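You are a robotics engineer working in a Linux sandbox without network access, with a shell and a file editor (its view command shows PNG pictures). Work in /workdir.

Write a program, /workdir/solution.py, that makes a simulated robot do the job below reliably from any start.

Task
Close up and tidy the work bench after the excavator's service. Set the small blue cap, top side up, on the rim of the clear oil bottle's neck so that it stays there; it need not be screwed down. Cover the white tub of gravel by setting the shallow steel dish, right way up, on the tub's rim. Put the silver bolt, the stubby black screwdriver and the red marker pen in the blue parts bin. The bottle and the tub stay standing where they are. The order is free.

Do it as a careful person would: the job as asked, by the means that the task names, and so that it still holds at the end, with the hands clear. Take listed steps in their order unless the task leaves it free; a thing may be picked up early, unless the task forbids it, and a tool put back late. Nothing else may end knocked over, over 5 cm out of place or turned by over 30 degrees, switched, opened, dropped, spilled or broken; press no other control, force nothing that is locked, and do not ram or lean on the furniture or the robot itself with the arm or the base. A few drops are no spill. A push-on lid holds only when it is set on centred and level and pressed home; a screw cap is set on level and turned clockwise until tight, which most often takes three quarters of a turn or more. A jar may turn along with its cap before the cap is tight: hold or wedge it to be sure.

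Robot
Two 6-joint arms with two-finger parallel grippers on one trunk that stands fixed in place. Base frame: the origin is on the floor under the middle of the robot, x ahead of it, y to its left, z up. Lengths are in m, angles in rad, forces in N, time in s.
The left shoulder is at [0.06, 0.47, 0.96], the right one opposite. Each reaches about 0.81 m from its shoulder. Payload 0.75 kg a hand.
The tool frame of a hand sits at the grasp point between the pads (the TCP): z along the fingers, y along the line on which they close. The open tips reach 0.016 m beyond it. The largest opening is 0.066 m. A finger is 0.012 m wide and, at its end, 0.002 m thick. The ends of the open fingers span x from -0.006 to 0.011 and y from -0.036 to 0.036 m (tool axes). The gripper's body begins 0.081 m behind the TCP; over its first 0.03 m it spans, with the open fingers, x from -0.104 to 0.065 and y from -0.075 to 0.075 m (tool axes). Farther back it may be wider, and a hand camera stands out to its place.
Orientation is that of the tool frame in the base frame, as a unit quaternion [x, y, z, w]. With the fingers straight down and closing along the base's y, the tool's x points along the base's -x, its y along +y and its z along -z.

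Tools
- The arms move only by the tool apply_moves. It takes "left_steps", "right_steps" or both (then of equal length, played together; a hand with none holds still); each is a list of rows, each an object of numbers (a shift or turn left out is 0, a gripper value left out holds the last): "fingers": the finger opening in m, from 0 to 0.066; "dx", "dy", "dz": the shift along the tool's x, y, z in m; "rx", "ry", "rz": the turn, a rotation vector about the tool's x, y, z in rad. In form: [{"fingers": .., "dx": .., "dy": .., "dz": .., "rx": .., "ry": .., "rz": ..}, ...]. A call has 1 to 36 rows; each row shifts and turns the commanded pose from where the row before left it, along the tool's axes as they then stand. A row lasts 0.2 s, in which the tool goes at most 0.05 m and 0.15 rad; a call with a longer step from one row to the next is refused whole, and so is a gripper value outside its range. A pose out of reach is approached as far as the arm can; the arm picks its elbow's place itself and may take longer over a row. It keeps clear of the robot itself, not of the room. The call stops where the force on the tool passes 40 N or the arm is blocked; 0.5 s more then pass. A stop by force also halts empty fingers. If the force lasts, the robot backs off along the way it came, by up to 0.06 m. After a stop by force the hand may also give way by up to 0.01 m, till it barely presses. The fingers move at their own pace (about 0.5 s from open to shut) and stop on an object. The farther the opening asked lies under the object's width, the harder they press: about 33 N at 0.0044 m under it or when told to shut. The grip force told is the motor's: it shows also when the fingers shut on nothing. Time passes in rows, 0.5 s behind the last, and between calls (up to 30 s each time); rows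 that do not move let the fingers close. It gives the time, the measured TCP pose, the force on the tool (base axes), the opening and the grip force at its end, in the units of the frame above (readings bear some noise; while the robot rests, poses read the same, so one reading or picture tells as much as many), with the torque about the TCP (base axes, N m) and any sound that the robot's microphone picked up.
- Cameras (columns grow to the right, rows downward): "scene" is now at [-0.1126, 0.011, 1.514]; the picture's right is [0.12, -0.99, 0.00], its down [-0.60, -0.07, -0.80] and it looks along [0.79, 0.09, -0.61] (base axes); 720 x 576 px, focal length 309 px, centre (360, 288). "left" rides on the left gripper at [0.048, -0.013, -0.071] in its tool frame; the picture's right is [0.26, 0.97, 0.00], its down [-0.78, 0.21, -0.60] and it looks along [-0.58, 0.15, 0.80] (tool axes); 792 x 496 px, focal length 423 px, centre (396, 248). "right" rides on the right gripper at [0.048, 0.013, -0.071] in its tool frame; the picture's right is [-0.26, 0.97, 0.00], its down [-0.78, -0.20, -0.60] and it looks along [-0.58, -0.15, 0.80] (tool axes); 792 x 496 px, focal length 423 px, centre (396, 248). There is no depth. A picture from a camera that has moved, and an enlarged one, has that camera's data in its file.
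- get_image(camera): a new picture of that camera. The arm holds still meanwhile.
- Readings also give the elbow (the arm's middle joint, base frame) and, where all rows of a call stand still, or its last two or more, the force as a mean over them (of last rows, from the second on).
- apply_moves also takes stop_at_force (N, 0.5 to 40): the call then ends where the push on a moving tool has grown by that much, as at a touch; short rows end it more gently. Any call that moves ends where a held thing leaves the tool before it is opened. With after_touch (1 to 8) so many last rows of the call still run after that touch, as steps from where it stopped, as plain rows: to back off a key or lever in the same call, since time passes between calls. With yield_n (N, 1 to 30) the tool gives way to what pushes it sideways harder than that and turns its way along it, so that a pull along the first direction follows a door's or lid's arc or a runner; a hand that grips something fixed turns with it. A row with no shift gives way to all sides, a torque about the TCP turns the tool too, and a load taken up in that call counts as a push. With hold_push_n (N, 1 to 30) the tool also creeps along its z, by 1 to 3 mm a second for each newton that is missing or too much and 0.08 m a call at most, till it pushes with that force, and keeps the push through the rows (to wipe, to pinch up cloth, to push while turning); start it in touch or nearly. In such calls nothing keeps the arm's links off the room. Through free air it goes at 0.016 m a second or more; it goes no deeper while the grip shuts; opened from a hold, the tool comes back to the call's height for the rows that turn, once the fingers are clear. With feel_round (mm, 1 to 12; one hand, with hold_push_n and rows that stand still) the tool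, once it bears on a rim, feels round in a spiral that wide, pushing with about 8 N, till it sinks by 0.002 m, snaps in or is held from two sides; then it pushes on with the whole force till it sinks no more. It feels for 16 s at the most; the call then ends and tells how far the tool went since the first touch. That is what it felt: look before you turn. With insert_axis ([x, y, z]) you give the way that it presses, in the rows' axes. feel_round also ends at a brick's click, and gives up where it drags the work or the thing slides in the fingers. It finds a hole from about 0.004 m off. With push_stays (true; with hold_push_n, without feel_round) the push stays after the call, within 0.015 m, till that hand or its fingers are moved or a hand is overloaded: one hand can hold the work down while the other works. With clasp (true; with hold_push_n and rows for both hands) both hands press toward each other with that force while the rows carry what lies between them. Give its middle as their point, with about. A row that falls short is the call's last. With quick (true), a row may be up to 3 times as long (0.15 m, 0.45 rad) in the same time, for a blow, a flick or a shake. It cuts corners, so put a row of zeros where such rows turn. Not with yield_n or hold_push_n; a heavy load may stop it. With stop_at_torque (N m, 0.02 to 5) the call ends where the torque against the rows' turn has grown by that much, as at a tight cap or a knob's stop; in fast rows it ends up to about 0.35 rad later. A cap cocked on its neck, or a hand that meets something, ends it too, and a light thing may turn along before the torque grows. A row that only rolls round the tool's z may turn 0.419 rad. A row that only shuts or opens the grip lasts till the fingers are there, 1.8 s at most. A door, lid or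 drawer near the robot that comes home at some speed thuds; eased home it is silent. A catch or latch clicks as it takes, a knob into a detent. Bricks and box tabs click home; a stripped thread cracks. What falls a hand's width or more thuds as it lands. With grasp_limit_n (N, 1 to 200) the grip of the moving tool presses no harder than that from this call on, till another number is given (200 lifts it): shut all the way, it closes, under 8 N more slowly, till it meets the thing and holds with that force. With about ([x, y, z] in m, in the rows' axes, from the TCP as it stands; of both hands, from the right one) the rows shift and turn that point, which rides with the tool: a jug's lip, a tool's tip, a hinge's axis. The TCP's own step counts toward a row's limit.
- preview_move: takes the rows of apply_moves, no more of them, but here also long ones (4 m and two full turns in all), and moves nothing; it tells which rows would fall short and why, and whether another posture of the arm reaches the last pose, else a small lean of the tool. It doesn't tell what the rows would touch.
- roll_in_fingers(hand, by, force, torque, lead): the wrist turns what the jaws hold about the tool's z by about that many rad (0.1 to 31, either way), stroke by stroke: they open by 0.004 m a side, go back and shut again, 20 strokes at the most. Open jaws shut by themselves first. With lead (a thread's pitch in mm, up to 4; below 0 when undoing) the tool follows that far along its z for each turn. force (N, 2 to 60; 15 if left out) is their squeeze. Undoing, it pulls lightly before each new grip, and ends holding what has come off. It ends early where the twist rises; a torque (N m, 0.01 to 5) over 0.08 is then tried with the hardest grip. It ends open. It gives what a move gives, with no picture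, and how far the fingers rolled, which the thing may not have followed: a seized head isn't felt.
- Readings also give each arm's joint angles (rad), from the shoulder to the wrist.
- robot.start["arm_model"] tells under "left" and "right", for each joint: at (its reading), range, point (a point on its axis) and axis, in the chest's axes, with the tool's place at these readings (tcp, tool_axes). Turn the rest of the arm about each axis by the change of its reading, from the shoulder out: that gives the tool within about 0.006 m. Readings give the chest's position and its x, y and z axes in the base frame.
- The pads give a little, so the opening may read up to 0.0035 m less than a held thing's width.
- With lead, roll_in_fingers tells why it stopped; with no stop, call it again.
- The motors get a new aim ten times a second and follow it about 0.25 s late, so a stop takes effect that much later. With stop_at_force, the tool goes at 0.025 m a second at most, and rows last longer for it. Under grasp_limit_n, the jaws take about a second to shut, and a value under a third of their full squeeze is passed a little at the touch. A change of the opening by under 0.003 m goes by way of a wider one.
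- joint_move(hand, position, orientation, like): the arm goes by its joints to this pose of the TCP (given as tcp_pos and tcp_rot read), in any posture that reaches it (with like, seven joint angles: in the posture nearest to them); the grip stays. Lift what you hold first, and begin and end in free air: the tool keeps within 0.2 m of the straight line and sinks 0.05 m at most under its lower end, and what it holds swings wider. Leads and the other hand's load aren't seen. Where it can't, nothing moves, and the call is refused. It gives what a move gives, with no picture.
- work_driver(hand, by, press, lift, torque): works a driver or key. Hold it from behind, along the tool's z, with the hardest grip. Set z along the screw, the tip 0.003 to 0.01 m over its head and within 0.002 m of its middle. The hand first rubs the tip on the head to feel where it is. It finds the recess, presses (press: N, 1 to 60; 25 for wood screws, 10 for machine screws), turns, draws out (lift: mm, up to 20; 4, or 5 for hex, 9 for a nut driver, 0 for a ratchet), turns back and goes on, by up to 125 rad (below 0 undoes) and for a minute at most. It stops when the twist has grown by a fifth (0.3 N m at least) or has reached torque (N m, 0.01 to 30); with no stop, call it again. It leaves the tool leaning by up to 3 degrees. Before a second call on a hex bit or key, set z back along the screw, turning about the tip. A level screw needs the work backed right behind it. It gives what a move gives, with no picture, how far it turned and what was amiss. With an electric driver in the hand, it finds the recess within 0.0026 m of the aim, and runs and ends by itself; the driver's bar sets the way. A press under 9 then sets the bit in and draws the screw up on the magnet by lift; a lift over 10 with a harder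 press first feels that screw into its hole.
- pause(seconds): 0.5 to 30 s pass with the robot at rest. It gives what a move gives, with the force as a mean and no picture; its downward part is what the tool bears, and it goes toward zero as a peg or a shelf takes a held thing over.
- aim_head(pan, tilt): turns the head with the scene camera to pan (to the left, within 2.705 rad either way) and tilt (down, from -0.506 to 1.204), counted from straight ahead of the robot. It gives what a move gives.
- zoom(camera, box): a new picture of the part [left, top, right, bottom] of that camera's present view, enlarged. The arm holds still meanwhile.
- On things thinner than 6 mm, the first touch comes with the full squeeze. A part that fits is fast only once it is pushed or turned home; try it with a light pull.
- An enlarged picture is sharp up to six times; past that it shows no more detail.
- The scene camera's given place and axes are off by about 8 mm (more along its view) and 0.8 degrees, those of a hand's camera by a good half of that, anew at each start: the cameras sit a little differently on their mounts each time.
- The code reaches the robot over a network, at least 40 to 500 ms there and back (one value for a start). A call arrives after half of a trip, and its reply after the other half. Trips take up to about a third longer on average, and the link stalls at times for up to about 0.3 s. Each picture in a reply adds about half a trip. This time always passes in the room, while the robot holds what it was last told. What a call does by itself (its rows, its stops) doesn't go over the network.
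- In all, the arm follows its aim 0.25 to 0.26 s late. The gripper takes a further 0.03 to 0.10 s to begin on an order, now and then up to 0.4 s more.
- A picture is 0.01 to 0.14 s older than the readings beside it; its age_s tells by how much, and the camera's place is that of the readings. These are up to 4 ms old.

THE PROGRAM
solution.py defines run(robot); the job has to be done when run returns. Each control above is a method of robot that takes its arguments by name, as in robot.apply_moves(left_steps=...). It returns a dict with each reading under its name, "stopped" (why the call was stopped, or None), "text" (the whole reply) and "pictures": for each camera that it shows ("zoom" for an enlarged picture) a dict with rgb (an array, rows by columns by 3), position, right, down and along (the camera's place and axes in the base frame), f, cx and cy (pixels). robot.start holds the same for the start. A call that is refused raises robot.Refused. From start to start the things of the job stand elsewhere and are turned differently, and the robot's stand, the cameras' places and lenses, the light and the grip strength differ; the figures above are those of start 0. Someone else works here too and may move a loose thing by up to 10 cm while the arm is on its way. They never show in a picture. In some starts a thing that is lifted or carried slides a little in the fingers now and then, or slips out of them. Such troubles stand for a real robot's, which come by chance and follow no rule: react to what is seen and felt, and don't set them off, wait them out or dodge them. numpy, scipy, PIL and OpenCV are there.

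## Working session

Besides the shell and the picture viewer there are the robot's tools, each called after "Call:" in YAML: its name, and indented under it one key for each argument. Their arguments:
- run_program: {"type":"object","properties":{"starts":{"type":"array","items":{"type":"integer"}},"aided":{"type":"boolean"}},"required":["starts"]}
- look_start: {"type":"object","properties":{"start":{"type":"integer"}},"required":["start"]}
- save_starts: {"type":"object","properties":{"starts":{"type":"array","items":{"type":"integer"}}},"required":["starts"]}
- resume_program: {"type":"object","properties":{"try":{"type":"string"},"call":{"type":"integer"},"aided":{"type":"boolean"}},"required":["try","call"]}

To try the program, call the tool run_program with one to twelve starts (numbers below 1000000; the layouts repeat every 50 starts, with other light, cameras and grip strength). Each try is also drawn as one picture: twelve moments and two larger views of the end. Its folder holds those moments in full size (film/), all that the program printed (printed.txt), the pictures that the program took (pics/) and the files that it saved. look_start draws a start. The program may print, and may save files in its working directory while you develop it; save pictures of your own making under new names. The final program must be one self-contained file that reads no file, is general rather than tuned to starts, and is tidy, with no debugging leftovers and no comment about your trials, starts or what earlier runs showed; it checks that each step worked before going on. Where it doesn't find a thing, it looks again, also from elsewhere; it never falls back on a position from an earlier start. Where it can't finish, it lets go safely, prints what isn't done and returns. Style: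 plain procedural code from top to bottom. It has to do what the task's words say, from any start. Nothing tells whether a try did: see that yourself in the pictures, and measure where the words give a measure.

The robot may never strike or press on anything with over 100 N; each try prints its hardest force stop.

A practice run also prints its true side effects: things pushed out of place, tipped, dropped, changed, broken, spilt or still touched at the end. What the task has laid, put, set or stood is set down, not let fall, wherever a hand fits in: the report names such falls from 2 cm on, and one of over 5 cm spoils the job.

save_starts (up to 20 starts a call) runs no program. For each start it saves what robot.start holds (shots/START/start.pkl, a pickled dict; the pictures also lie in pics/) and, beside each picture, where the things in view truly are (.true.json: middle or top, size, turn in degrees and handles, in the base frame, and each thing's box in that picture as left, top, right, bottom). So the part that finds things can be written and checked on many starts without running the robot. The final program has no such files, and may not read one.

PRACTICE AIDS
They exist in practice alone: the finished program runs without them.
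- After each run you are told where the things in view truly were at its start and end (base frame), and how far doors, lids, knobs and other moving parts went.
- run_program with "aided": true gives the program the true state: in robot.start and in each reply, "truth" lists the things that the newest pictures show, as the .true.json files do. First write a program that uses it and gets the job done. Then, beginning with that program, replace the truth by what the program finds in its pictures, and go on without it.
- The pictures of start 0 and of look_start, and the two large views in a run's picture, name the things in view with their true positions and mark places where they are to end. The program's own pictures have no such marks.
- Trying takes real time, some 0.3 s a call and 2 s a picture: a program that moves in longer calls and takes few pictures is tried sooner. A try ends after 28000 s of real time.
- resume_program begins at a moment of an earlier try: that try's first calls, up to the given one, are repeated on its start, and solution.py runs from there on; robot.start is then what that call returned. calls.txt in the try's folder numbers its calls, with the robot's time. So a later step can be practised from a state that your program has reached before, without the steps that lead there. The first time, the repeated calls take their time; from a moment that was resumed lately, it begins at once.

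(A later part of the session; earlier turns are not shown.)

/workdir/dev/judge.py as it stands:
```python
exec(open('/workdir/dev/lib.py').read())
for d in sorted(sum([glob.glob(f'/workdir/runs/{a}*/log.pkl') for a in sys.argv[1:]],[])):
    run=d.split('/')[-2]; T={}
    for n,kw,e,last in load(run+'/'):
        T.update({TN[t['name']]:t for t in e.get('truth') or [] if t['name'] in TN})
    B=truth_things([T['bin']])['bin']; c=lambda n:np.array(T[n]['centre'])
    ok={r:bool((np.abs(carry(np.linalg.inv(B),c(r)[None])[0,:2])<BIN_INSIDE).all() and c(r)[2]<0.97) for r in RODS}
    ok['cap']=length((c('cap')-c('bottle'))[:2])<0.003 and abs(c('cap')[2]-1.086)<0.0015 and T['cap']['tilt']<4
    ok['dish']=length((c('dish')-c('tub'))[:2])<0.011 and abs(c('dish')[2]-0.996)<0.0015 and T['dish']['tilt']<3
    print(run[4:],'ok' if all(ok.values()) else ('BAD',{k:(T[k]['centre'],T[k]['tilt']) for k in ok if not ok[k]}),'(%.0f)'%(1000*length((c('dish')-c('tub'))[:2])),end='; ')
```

Call:
run_program:
  starts: [175,176,177,178,179,180,181,183,184,185,186,187]
  aided: true

```text
start 175: the program ran to its end; ended at 465 s after 323 calls; force stops 0; side effects: none; picture: runs/034_start175/film.png
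truly, at the start (base frame, m): lid middle [0.54, -0.4, 0.908], turned -90.0 degrees; bottle of hydraulic oil middle [0.473, -0.257, 0.994], turned 169.0 degrees; steel parts dish middle [0.645, 0.069, 0.921], turned -176.0 degrees; tub of model gravel middle [0.591, -0.223, 0.943], turned -6.0 degrees; marker pen middle [0.417, 0.486, 0.909], turned -123.0 degrees; parts bin middle [0.53, 0.292, 0.962], turned -96.0 degrees; stubby screwdriver middle [0.505, 0.085, 0.916], turned -139.0 degrees; bolt middle [0.371, -0.006, 0.909], turned 130.0 degrees; kitchen scale tare button middle [0.634, 0.455, 0.919], slid to -0.0 (shut 0.0, open 0.002)
truly, at the end (base frame, m): lid middle [0.474, -0.257, 1.086], turned -71.0 degrees; bottle of hydraulic oil middle [0.474, -0.257, 0.994], turned 169.0 degrees; steel parts dish middle [0.589, -0.219, 0.996], turned 177.0 degrees; tub of model gravel middle [0.591, -0.223, 0.943], turned -6.0 degrees; marker pen middle [0.551, 0.29, 0.913], turned -63.0 degrees; parts bin middle [0.53, 0.292, 0.962], turned -96.0 degrees; stubby screwdriver middle [0.502, 0.295, 0.92], turned 100.0 degrees
truly, parts that move: kitchen scale tare button slides from 0 (shut) to 2 (open) mm: -0 at the start, -0 to -0 on the way, -0 at the end; left bench drawer slides from 0 (shut) to 340 (open) mm: 0 at the start, 0 to 0 on the way, 0 at the end; charger start key slides from 0 (shut) to 2 (open) mm: -0 at the start, -0 to -0 on the way, -0 at the end; right bench drawer slides from 0 (shut) to 340 (open) mm: 0 at the start, 0 to 0 on the way, 0 at the end; oil flow dial turns from -120 (shut) to 120 (open) degrees: 0 at the start, 0 to 0 on the way, 0 at the end; transmitter power switch slides from -12 (shut) to 0 (open) mm: -0 at the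 start, -0 to -0 on the way, -0 at the end; right stick sideways turns from 0 (shut) to 25 (open) degrees: -0 at the start, -0 to -0 on the way, -0 at the end; right stick turns from 0 (shut) to 25 (open) degrees: 0 at the start, 0 to 0 on the way, 0 at the end
All done.

start 176: the program ran to its end; ended at 398 s after 313 calls; force stops 1, the hardest at 40 N; side effects: none; picture: runs/034_start176/film.png
truly, at the start (base frame, m): lid middle [0.44, -0.6, 0.908], turned -90.0 degrees; bottle of hydraulic oil middle [0.393, -0.452, 0.994], turned 112.0 degrees; steel parts dish middle [0.508, -0.15, 0.921], turned 92.0 degrees; tub of model gravel middle [0.33, -0.3, 0.943], turned -26.0 degrees; marker pen middle [0.41, 0.33, 0.909], turned 149.0 degrees; parts bin middle [0.361, 0.12, 0.962], turned 40.0 degrees; stubby screwdriver middle [0.308, -0.067, 0.916], turned 3.0 degrees; bolt middle [0.312, -0.159, 0.909], turned -35.0 degrees; kitchen scale tare button middle [0.534, 0.255, 0.919], slid to -0.0 (shut 0.0, open 0.002); kitchen scale middle [0.62, 0.31, 0.909], turned -90.0 degrees
truly, at the end (base frame, m): lid middle [0.394, -0.452, 1.086], turned -78.0 degrees; bottle of hydraulic oil middle [0.394, -0.452, 0.994], turned 112.0 degrees; steel parts dish middle [0.33, -0.294, 0.996], turned 56.0 degrees; tub of model gravel middle [0.327, -0.294, 0.943], turned -26.0 degrees; marker pen middle [0.346, 0.139, 0.913], turned 67.0 degrees; parts bin middle [0.361, 0.12, 0.962], turned 40.0 degrees; stubby screwdriver middle [0.378, 0.099, 0.92], turned -141.0 degrees; bolt middle [0.393, 0.041, 0.912], turned -114.0 degrees; right bench drawer middle [0.418, -0.47, 0.789], slid to 0.0 (shut 0.0, open 0.34)
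truly, parts that move: kitchen scale tare button slides from 0 (shut) to 2 (open) mm: -0 at the start, -0 to -0 on the way, -0 at the end; right bench drawer slides from 0 (shut) to 340 (open) mm: 0 at the start, 0 to 0 on the way, 0 at the end; charger start key slides from 0 (shut) to 2 (open) mm: -0 at the start, -0 to -0 on the way, -0 at the end; left bench drawer slides from 0 (shut) to 340 (open) mm: 0 at the start, 0 to 0 on the way, 0 at the end; oil flow dial turns from -120 (shut) to 120 (open) degrees: 0 at the start, 0 to 0 on the way, 0 at the end; right stick turns from 0 (shut) to 25 (open) degrees: 0 at the start, 0 to 0 on the way, 0 at the end; right stick sideways turns from 0 (shut) to 25 (open) degrees: -0 at the start, -0 to -0 on the way, -0 at the end; right track lever turns from 0 (shut) to 25 (open) degrees: 0 at the start, 0 to 0 on the way, 0 at the end
All done.

start 177: the program ran to its end; ended at 513 s after 347 calls; force stops 0; side effects: none; picture: runs/034_start177/film.png
truly, at the start (base frame, m): lid middle [0.54, -0.4, 0.908], turned -90.0 degrees; bottle of hydraulic oil middle [0.487, -0.28, 0.994], turned -47.0 degrees; steel parts dish middle [0.62, 0.06, 0.921], turned -90.0 degrees; tub of model gravel middle [0.603, -0.145, 0.943], turned -100.0 degrees; marker pen middle [0.513, 0.451, 0.909], turned 171.0 degrees; parts bin middle [0.478, 0.274, 0.962], turned 117.0 degrees; stubby screwdriver middle [0.481, 0.117, 0.916], turned -1.0 degrees; bolt middle [0.465, 0.051, 0.909], turned 111.0 degrees; kitchen scale tare button middle [0.634, 0.455, 0.919], slid to -0.0 (shut 0.0, open 0.002)
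truly, at the end (base frame, m): lid middle [0.489, -0.283, 1.086], turned -108.0 degrees; bottle of hydraulic oil middle [0.489, -0.283, 0.994], turned -47.0 degrees; steel parts dish middle [0.601, -0.144, 0.996], turned -105.0 degrees; tub of model gravel middle [0.603, -0.145, 0.943], turned -100.0 degrees; marker pen middle [0.525, 0.295, 0.914], turned 158.0 degrees; parts bin middle [0.48, 0.275, 0.962], turned 116.0 degrees; stubby screwdriver middle [0.47, 0.269, 0.92], turned 119.0 degrees
truly, parts that move: kitchen scale tare button slides from 0 (shut) to 2 (open) mm: -0 at the start, -0 to -0 on the way, -0 at the end; left bench drawer slides from 0 (shut) to 340 (open) mm: 0 at the start, 0 to 0 on the way, 0 at the end; charger start key slides from 0 (shut) to 2 (open) mm: -0 at the start, -0 to -0 on the way, -0 at the end; right bench drawer slides from 0 (shut) to 340 (open) mm: 0 at the start, 0 to 0 on the way, 0 at the end; oil flow dial turns from -120 (shut) to 120 (open) degrees: 0 at the start, 0 to 0 on the way, 0 at the end; transmitter power switch slides from -12 (shut) to 0 (open) mm: -0 at the start, -0 to -0 on the way, -0 at the end; right stick sideways turns from 0 (shut) to 25 (open) degrees: -0 at the start, -0 to -0 on the way, -0 at the end; right stick turns from 0 (shut) to 25 (open) degrees: 0 at the start, 0 to 0 on the way, 0 at the end
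All done.

start 178: the program ran to its end; ended at 472 s after 350 calls; force stops 0; side effects: none; picture: runs/034_start178/film.png
truly, at the start (base frame, m): lid middle [0.59, -0.4, 0.908], turned -90.0 degrees; bottle of hydraulic oil middle [0.522, -0.261, 0.994], turned 150.0 degrees; steel parts dish middle [0.65, 0.067, 0.921], turned -70.0 degrees; tub of model gravel middle [0.576, -0.13, 0.943], turned 81.0 degrees; marker pen middle [0.587, 0.486, 0.909], turned -81.0 degrees; parts bin middle [0.626, 0.273, 0.962], turned 84.0 degrees; stubby screwdriver middle [0.51, 0.101, 0.916], turned -109.0 degrees; bolt middle [0.462, -0.051, 0.909], turned 7.0 degrees
truly, at the end (base frame, m): lid middle [0.523, -0.261, 1.086], turned -72.0 degrees; bottle of hydraulic oil middle [0.523, -0.261, 0.994], turned 150.0 degrees; steel parts dish middle [0.574, -0.129, 0.996], turned -65.0 degrees; tub of model gravel middle [0.576, -0.13, 0.943], turned 81.0 degrees; marker pen middle [0.632, 0.271, 0.914], turned 46.0 degrees; parts bin middle [0.626, 0.273, 0.962], turned 84.0 degrees; stubby screwdriver middle [0.665, 0.26, 0.926], turned 112.0 degrees
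truly, parts that move: kitchen scale tare button slides from 0 (shut) to 2 (open) mm: -0 at the start, -0 to -0 on the way, -0 at the end; left bench drawer slides from 0 (shut) to 340 (open) mm: 0 at the start, 0 to 0 on the way, 0 at the end; charger start key slides from 0 (shut) to 2 (open) mm: -0 at the start, -0 to -0 on the way, -0 at the end; right bench drawer slides from 0 (shut) to 340 (open) mm: 0 at the start, 0 to 0 on the way, 0 at the end; oil flow dial turns from -120 (shut) to 120 (open) degrees: 0 at the start, 0 to 0 on the way, 0 at the end; right stick sideways turns from 0 (shut) to 25 (open) degrees: -0 at the start, -0 to -0 on the way, -0 at the end; right track lever turns from 0 (shut) to 25 (open) degrees: 0 at the start, 0 to 0 on the way, 0 at the end; left stick sideways turns from 0 (shut) to 25 (open) degrees: -0 at the start, -0 to -0 on the way, -0 at the end
All done.

start 179: the program ran to its end; ended at 445 s after 354 calls; force stops 0; side effects: none; picture: runs/034_start179/film.png
truly, at the start (base frame, m): lid middle [0.54, -0.4, 0.908], turned -90.0 degrees; bottle of hydraulic oil middle [0.447, -0.356, 0.994], turned 113.0 degrees; steel parts dish middle [0.62, 0.06, 0.921], turned -90.0 degrees; tub of model gravel middle [0.594, -0.213, 0.943], turned 115.0 degrees; marker pen middle [0.456, 0.46, 0.909], turned -67.0 degrees; parts bin middle [0.604, 0.263, 0.962], turned -100.0 degrees; stubby screwdriver middle [0.385, 0.152, 0.916], turned 178.0 degrees; bolt middle [0.412, 0.014, 0.909], turned 59.0 degrees; kitchen scale tare button middle [0.634, 0.455, 0.919], slid to -0.0 (shut 0.0, open 0.002)
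truly, at the end (base frame, m): lid middle [0.447, -0.356, 1.086], turned -163.0 degrees; bottle of hydraulic oil middle [0.447, -0.356, 0.994], turned 113.0 degrees; steel parts dish middle [0.592, -0.212, 0.996], turned -90.0 degrees; tub of model gravel middle [0.594, -0.213, 0.943], turned 115.0 degrees; marker pen middle [0.57, 0.265, 0.914], turned -63.0 degrees; parts bin middle [0.596, 0.263, 0.962], turned -99.0 degrees; stubby screwdriver middle [0.61, 0.268, 0.926], turned -116.0 degrees
truly, parts that move: kitchen scale tare button slides from 0 (shut) to 2 (open) mm: -0 at the start, -0 to -0 on the way, -0 at the end; left bench drawer slides from 0 (shut) to 340 (open) mm: 0 at the start, 0 to 0 on the way, 0 at the end; charger start key slides from 0 (shut) to 2 (open) mm: -0 at the start, -0 to -0 on the way, -0 at the end; right bench drawer slides from 0 (shut) to 340 (open) mm: 0 at the start, 0 to 0 on the way, 0 at the end; oil flow dial turns from -120 (shut) to 120 (open) degrees: 0 at the start, 0 to 0 on the way, 0 at the end; transmitter power switch slides from -12 (shut) to 0 (open) mm: -0 at the start, -0 to -0 on the way, -0 at the end; right stick turns from 0 (shut) to 25 (open) degrees: 0 at the start, 0 to 0 on the way, 0 at the end; right stick sideways turns from 0 (shut) to 25 (open) degrees: -0 at the start, -0 to -0 on the way, -0 at the end
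Starting over: the marker is not where it was.
All done.

start 180: the program ran to its end; ended at 502 s after 361 calls; force stops 0; side effects: none; picture: runs/034_start180/film.png
truly, at the start (base frame, m): lid middle [0.54, -0.35, 0.908], turned -90.0 degrees; bottle of hydraulic oil middle [0.45, -0.316, 0.994], turned 3.0 degrees; steel parts dish middle [0.618, 0.119, 0.921], turned 169.0 degrees; tub of model gravel middle [0.554, -0.156, 0.943], turned -153.0 degrees; marker pen middle [0.461, 0.521, 0.909], turned 175.0 degrees; parts bin middle [0.587, 0.328, 0.962], turned 90.0 degrees; stubby screwdriver middle [0.446, 0.177, 0.916], turned -179.0 degrees; bolt middle [0.416, 0.102, 0.909], turned -52.0 degrees; kitchen scale tare button middle [0.634, 0.505, 0.919], slid to -0.0 (shut 0.0, open 0.002); left bench drawer middle [0.518, 0.365, 0.789], slid to 0.0 (shut 0.0, open 0.34)
truly, at the end (base frame, m): lid middle [0.452, -0.315, 1.086], turned -170.0 degrees; bottle of hydraulic oil middle [0.452, -0.315, 0.994], turned 3.0 degrees; steel parts dish middle [0.555, -0.156, 0.996], turned 148.0 degrees; tub of model gravel middle [0.554, -0.156, 0.943], turned -153.0 degrees; parts bin middle [0.587, 0.328, 0.962], turned 90.0 degrees; stubby screwdriver middle [0.612, 0.331, 0.92], turned -96.0 degrees
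truly, parts that move: kitchen scale tare button slides from 0 (shut) to 2 (open) mm: -0 at the start, -0 to -0 on the way, -0 at the end; left bench drawer slides from 0 (shut) to 340 (open) mm: 0 at the start, 0 to 0 on the way, 0 at the end; charger start key slides from 0 (shut) to 2 (open) mm: -0 at the start, -0 to -0 on the way, -0 at the end; right bench drawer slides from 0 (shut) to 340 (open) mm: 0 at the start, 0 to 0 on the way, 0 at the end; oil flow dial turns from -120 (shut) to 120 (open) degrees: 0 at the start, 0 to 0 on the way, 0 at the end; transmitter power switch slides from -12 (shut) to 0 (open) mm: -0 at the start, -0 to -0 on the way, -0 at the end; right stick turns from 0 (shut) to 25 (open) degrees: 0 at the start, 0 to 0 on the way, 0 at the end; right stick sideways turns from 0 (shut) to 25 (open) degrees: -0 at the start, -0 to -0 on the way, -0 at the end
All done.

start 181: the program ran to its end; ended at 479 s after 280 calls; force stops 0; side effects: none; picture: runs/034_start181/film.png
truly, at the start (base frame, m): lid middle [0.49, -0.35, 0.908], turned -90.0 degrees; bottle of hydraulic oil middle [0.412, -0.234, 0.994], turned 1.0 degrees; steel parts dish middle [0.558, 0.11, 0.921], turned -160.0 degrees; tub of model gravel middle [0.491, -0.087, 0.943], turned -73.0 degrees; marker pen middle [0.356, 0.545, 0.909], turned 26.0 degrees; parts bin middle [0.435, 0.365, 0.962], turned 100.0 degrees; stubby screwdriver middle [0.378, 0.166, 0.916], turned 81.0 degrees; bolt middle [0.394, 0.056, 0.909], turned 158.0 degrees; kitchen scale tare button middle [0.584, 0.505, 0.919], slid to -0.0 (shut 0.0, open 0.002); left bench drawer middle [0.468, 0.365, 0.789], slid to 0.0 (shut 0.0, open 0.34)
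truly, at the end (base frame, m): lid middle [0.412, -0.234, 1.086], turned -97.0 degrees; bottle of hydraulic oil middle [0.412, -0.234, 0.994], turned 1.0 degrees; steel parts dish middle [0.489, -0.085, 0.996], turned 122.0 degrees; tub of model gravel middle [0.491, -0.087, 0.943], turned -73.0 degrees; marker pen middle [0.427, 0.365, 0.913], turned 131.0 degrees; parts bin middle [0.435, 0.365, 0.962], turned 100.0 degrees; stubby screwdriver middle [0.477, 0.368, 0.92], turned -70.0 degrees; left bench drawer middle [0.468, 0.365, 0.789], slid to 0.0 (shut 0.0, open 0.34)
truly, parts that move: kitchen scale tare button slides from 0 (shut) to 2 (open) mm: -0 at the start, -0 to -0 on the way, -0 at the end; left bench drawer slides from 0 (shut) to 340 (open) mm: 0 at the start, 0 to 0 on the way, 0 at the end; charger start key slides from 0 (shut) to 2 (open) mm: -0 at the start, -0 to -0 on the way, -0 at the end; oil flow dial turns from -120 (shut) to 120 (open) degrees: 0 at the start, 0 to 0 on the way, 0 at the end; transmitter power switch slides from -12 (shut) to 0 (open) mm: -0 at the start, -0 to -0 on the way, -0 at the end; right stick turns from 0 (shut) to 25 (open) degrees: 0 at the start, 0 to 0 on the way, 0 at the end; right bench drawer slides from 0 (shut) to 340 (open) mm: 0 at the start, 0 to 0 on the way, 0 at the end; right stick sideways turns from 0 (shut) to 25 (open) degrees: -0 at the start, -0 to -0 on the way, -0 at the end
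All done.

start 183: the program ran to its end; ended at 437 s after 315 calls; force stops 1, the hardest at 40 N; side effects: none; picture: runs/034_start183/film.png
truly, at the start (base frame, m): lid middle [0.54, -0.4, 0.908], turned -90.0 degrees; bottle of hydraulic oil middle [0.495, -0.218, 0.994], turned 172.0 degrees; steel parts dish middle [0.62, 0.06, 0.921], turned -90.0 degrees; tub of model gravel middle [0.54, -0.1, 0.943], turned -90.0 degrees; marker pen middle [0.489, 0.442, 0.909], turned -124.0 degrees; parts bin middle [0.624, 0.252, 0.962], turned 91.0 degrees; stubby screwdriver middle [0.482, 0.1, 0.916], turned -112.0 degrees; bolt middle [0.438, -0.067, 0.909], turned -136.0 degrees; kitchen scale tare button middle [0.634, 0.455, 0.919], slid to -0.0 (shut 0.0, open 0.002)
truly, at the end (base frame, m): lid middle [0.496, -0.219, 1.086], turned -67.0 degrees; bottle of hydraulic oil middle [0.496, -0.219, 0.994], turned 172.0 degrees; steel parts dish middle [0.544, -0.104, 0.996], turned -134.0 degrees; tub of model gravel middle [0.539, -0.099, 0.943], turned -90.0 degrees; marker pen middle [0.648, 0.247, 0.912], turned 66.0 degrees; parts bin middle [0.624, 0.252, 0.962], turned 91.0 degrees; stubby screwdriver middle [0.684, 0.246, 0.92], turned 96.0 degrees
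truly, parts that move: kitchen scale tare button slides from 0 (shut) to 2 (open) mm: -0 at the start, -0 to -0 on the way, -0 at the end; left bench drawer slides from 0 (shut) to 340 (open) mm: 0 at the start, 0 to 0 on the way, 0 at the end; charger start key slides from 0 (shut) to 2 (open) mm: -0 at the start, -0 to -0 on the way, -0 at the end; right bench drawer slides from 0 (shut) to 340 (open) mm: 0 at the start, 0 to 0 on the way, 0 at the end; oil flow dial turns from -120 (shut) to 120 (open) degrees: 0 at the start, 0 to 0 on the way, 0 at the end; right stick sideways turns from 0 (shut) to 25 (open) degrees: -0 at the start, -0 to -0 on the way, -0 at the end; left stick sideways turns from 0 (shut) to 25 (open) degrees: -0 at the start, -0 to -0 on the way, -0 at the end
All done.

start 184: the program ran to its end; ended at 400 s after 292 calls; force stops 0; side effects: none; picture: runs/034_start184/film.png
truly, at the start (base frame, m): lid middle [0.49, -0.35, 0.908], turned -90.0 degrees; bottle of hydraulic oil middle [0.346, -0.19, 0.994], turned -163.0 degrees; steel parts dish middle [0.566, -0.019, 0.921], turned 156.0 degrees; tub of model gravel middle [0.374, -0.038, 0.943], turned 32.0 degrees; marker pen middle [0.412, 0.491, 0.909], turned -148.0 degrees; parts bin middle [0.538, 0.323, 0.962], turned 95.0 degrees; stubby screwdriver middle [0.359, 0.143, 0.916], turned -116.0 degrees; bolt middle [0.39, 0.07, 0.909], turned 0.0 degrees
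truly, at the end (base frame, m): lid middle [0.348, -0.189, 1.086], turned -59.0 degrees; bottle of hydraulic oil middle [0.348, -0.189, 0.994], turned -163.0 degrees; steel parts dish middle [0.376, -0.039, 0.996], turned 158.0 degrees; tub of model gravel middle [0.374, -0.038, 0.943], turned 32.0 degrees; marker pen middle [0.545, 0.322, 0.913], turned -55.0 degrees; parts bin middle [0.538, 0.323, 0.962], turned 95.0 degrees; stubby screwdriver middle [0.59, 0.327, 0.92], turned -89.0 degrees; left bench drawer middle [0.468, 0.365, 0.789], slid to 0.0 (shut 0.0, open 0.34)
truly, parts that move: left bench drawer slides from 0 (shut) to 340 (open) mm: 0 at the start, 0 to 0 on the way, 0 at the end; kitchen scale tare button slides from 0 (shut) to 2 (open) mm: -0 at the start, -0 to -0 on the way, -0 at the end; charger start key slides from 0 (shut) to 2 (open) mm: -0 at the start, -0 to -0 on the way, -0 at the end; oil flow dial turns from -120 (shut) to 120 (open) degrees: 0 at the start, 0 to 0 on the way, 0 at the end; transmitter power switch slides from -12 (shut) to 0 (open) mm: -0 at the start, -0 to -0 on the way, -0 at the end; right stick turns from 0 (shut) to 25 (open) degrees: 0 at the start, 0 to 0 on the way, 0 at the end; right bench drawer slides from 0 (shut) to 340 (open) mm: 0 at the start, 0 to 0 on the way, 0 at the end; right stick sideways turns from 0 (shut) to 25 (open) degrees: -0 at the start, -0 to -0 on the way, -0 at the end
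All done.

start 185: the program ran to its end; ended at 417 s after 300 calls; force stops 0; side effects: none; picture: runs/034_start185/film.png
truly, at the start (base frame, m): lid middle [0.49, -0.45, 0.908], turned -90.0 degrees; bottle of hydraulic oil middle [0.56, -0.308, 0.994], turned 166.0 degrees; steel parts dish middle [0.57, 0.01, 0.921], turned -90.0 degrees; tub of model gravel middle [0.535, -0.163, 0.943], turned -160.0 degrees; marker pen middle [0.51, 0.412, 0.909], turned 105.0 degrees; parts bin middle [0.425, 0.254, 0.962], turned 91.0 degrees; stubby screwdriver middle [0.424, 0.047, 0.916], turned 119.0 degrees; bolt middle [0.338, -0.07, 0.909], turned -30.0 degrees; kitchen scale tare button middle [0.584, 0.405, 0.919], slid to -0.0 (shut 0.0, open 0.002); kitchen scale middle [0.67, 0.46, 0.909], turned -90.0 degrees
truly, at the end (base frame, m): lid middle [0.56, -0.308, 1.086], turned -75.0 degrees; bottle of hydraulic oil middle [0.56, -0.308, 0.994], turned 166.0 degrees; steel parts dish middle [0.534, -0.166, 0.996], turned -85.0 degrees; tub of model gravel middle [0.535, -0.163, 0.943], turned -160.0 degrees; marker pen middle [0.446, 0.25, 0.913], turned -63.0 degrees; parts bin middle [0.425, 0.254, 0.962], turned 91.0 degrees; stubby screwdriver middle [0.403, 0.253, 0.92], turned 87.0 degrees; bolt middle [0.513, 0.274, 0.909], turned 102.0 degrees; kitchen scale tare button middle [0.584, 0.405, 0.919], slid to -0.0 (shut 0.0, open 0.002)
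truly, parts that move: kitchen scale tare button slides from 0 (shut) to 2 (open) mm: -0 at the start, -0 to -0 on the way, -0 at the end; left bench drawer slides from 0 (shut) to 340 (open) mm: 0 at the start, 0 to 0 on the way, 0 at the end; charger start key slides from 0 (shut) to 2 (open) mm: -0 at the start, -0 to -0 on the way, -0 at the end; right bench drawer slides from 0 (shut) to 340 (open) mm: 0 at the start, 0 to 0 on the way, 0 at the end; oil flow dial turns from -120 (shut) to 120 (open) degrees: 0 at the start, 0 to 0 on the way, 0 at the end; transmitter power switch slides from -12 (shut) to 0 (open) mm: -0 at the start, -0 to -0 on the way, -0 at the end; right track lever turns from 0 (shut) to 25 (open) degrees: 0 at the start, 0 to 0 on the way, 0 at the end; left stick sideways turns from 0 (shut) to 25 (open) degrees: -0 at the start, -0 to -0 on the way, -0 at the end
All done.

start 186: the program ran to its end; ended at 566 s after 374 calls; force stops 0; side effects: none; picture: runs/034_start186/film.png
truly, at the start (base frame, m): lid middle [0.59, -0.4, 0.908], turned -90.0 degrees; bottle of hydraulic oil middle [0.511, -0.216, 0.994], turned 168.0 degrees; steel parts dish middle [0.67, 0.06, 0.921], turned -90.0 degrees; tub of model gravel middle [0.487, -0.08, 0.943], turned -155.0 degrees; marker pen middle [0.569, 0.519, 0.909], turned 171.0 degrees; parts bin middle [0.639, 0.315, 0.962], turned 89.0 degrees; stubby screwdriver middle [0.427, 0.151, 0.916], turned -118.0 degrees; bolt middle [0.511, 0.101, 0.909], turned -52.0 degrees
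truly, at the end (base frame, m): lid middle [0.511, -0.216, 1.086], turned -70.0 degrees; bottle of hydraulic oil middle [0.511, -0.216, 0.994], turned 168.0 degrees; steel parts dish middle [0.485, -0.079, 0.996], turned -105.0 degrees; tub of model gravel middle [0.487, -0.08, 0.943], turned -155.0 degrees; parts bin middle [0.637, 0.314, 0.962], turned 89.0 degrees; stubby screwdriver middle [0.659, 0.325, 0.926], turned -111.0 degrees; bolt middle [0.708, 0.296, 0.913], turned -61.0 degrees
truly, parts that move: kitchen scale tare button slides from 0 (shut) to 2 (open) mm: -0 at the start, -0 to -0 on the way, -0 at the end; left bench drawer slides from 0 (shut) to 340 (open) mm: 0 at the start, 0 to 0 on the way, 0 at the end; charger start key slides from 0 (shut) to 2 (open) mm: -0 at the start, -0 to -0 on the way, -0 at the end; right bench drawer slides from 0 (shut) to 340 (open) mm: 0 at the start, 0 to 0 on the way, 0 at the end; oil flow dial turns from -120 (shut) to 120 (open) degrees: 0 at the start, 0 to 0 on the way, 0 at the end; transmitter power switch slides from -12 (shut) to 0 (open) mm: -0 at the start, -0 to -0 on the way, -0 at the end; right stick sideways turns from 0 (shut) to 25 (open) degrees: -0 at the start, -0 to -0 on the way, -0 at the end; right stick turns from 0 (shut) to 25 (open) degrees: 0 at the start, 0 to 0 on the way, 0 at the end
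All done.

start 187: the program ran to its end; ended at 440 s after 296 calls; force stops 0; side effects: none; picture: runs/034_start187/film.png
truly, at the start (base frame, m): lid middle [0.54, -0.5, 0.908], turned -90.0 degrees; bottle of hydraulic oil middle [0.459, -0.496, 0.994], turned 58.0 degrees; steel parts dish middle [0.62, -0.04, 0.921], turned -90.0 degrees; tub of model gravel middle [0.41, -0.221, 0.943], turned -119.0 degrees; marker pen middle [0.495, 0.35, 0.909], turned 20.0 degrees; parts bin middle [0.517, 0.215, 0.962], turned 96.0 degrees; stubby screwdriver middle [0.506, -0.04, 0.916], turned 88.0 degrees; bolt middle [0.48, 0.034, 0.909], turned 176.0 degrees; kitchen scale tare button middle [0.634, 0.355, 0.919], slid to -0.0 (shut 0.0, open 0.002)
truly, at the end (base frame, m): lid middle [0.459, -0.495, 1.086], turned 22.0 degrees; bottle of hydraulic oil middle [0.459, -0.495, 0.994], turned 58.0 degrees; steel parts dish middle [0.408, -0.219, 0.996], turned 179.0 degrees; tub of model gravel middle [0.41, -0.221, 0.943], turned -119.0 degrees; marker pen middle [0.532, 0.213, 0.913], turned -48.0 degrees; parts bin middle [0.517, 0.215, 0.962], turned 96.0 degrees; stubby screwdriver middle [0.558, 0.221, 0.926], turned -89.0 degrees; bolt middle [0.504, 0.188, 0.913], turned 103.0 degrees
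truly, parts that move: kitchen scale tare button slides from 0 (shut) to 2 (open) mm: -0 at the start, -0 to -0 on the way, -0 at the end; left bench drawer slides from 0 (shut) to 340 (open) mm: 0 at the start, 0 to 0 on the way, 0 at the end; charger start key slides from 0 (shut) to 2 (open) mm: -0 at the start, -0 to -0 on the way, -0 at the end; right bench drawer slides from 0 (shut) to 340 (open) mm: 0 at the start, 0 to 0 on the way, 0 at the end; oil flow dial turns from -120 (shut) to 120 (open) degrees: 0 at the start, 0 to 0 on the way, 0 at the end; right stick sideways turns from 0 (shut) to 25 (open) degrees: -0 at the start, -0 to -0 on the way, -0 at the end; right stick turns from 0 (shut) to 25 (open) degrees: 0 at the start, 0 to 0 on the way, 0 at the end
All done.
```

```bash
cd /workdir && python3 dev/judge.py 034 2>&1 | tail -30; cat dev/build.sh; dev/build.sh; wc solution.py; awk 'length>120' solution.py | wc -l; grep -n "open(\|truth\|pickle\|savez\|imwrite" solution.py | head
```

```text
start175 ok (4); start176 ok (3); start177 ok (2); start178 ok (2); start179 ok (2); start180 ok (1); start181 ok (3); start183 ok (7); start184 ok (2); start185 ok (3); start186 ok (2); start187 ok (3); #!/bin/bash
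# usage: build.sh [dev files appended]
cd /workdir; cat parts/p*.py "$@" > solution.py; python3 -m py_compile solution.py && wc -l solution.py
1809 solution.py
 1809 11136 88174 solution.py
0
```

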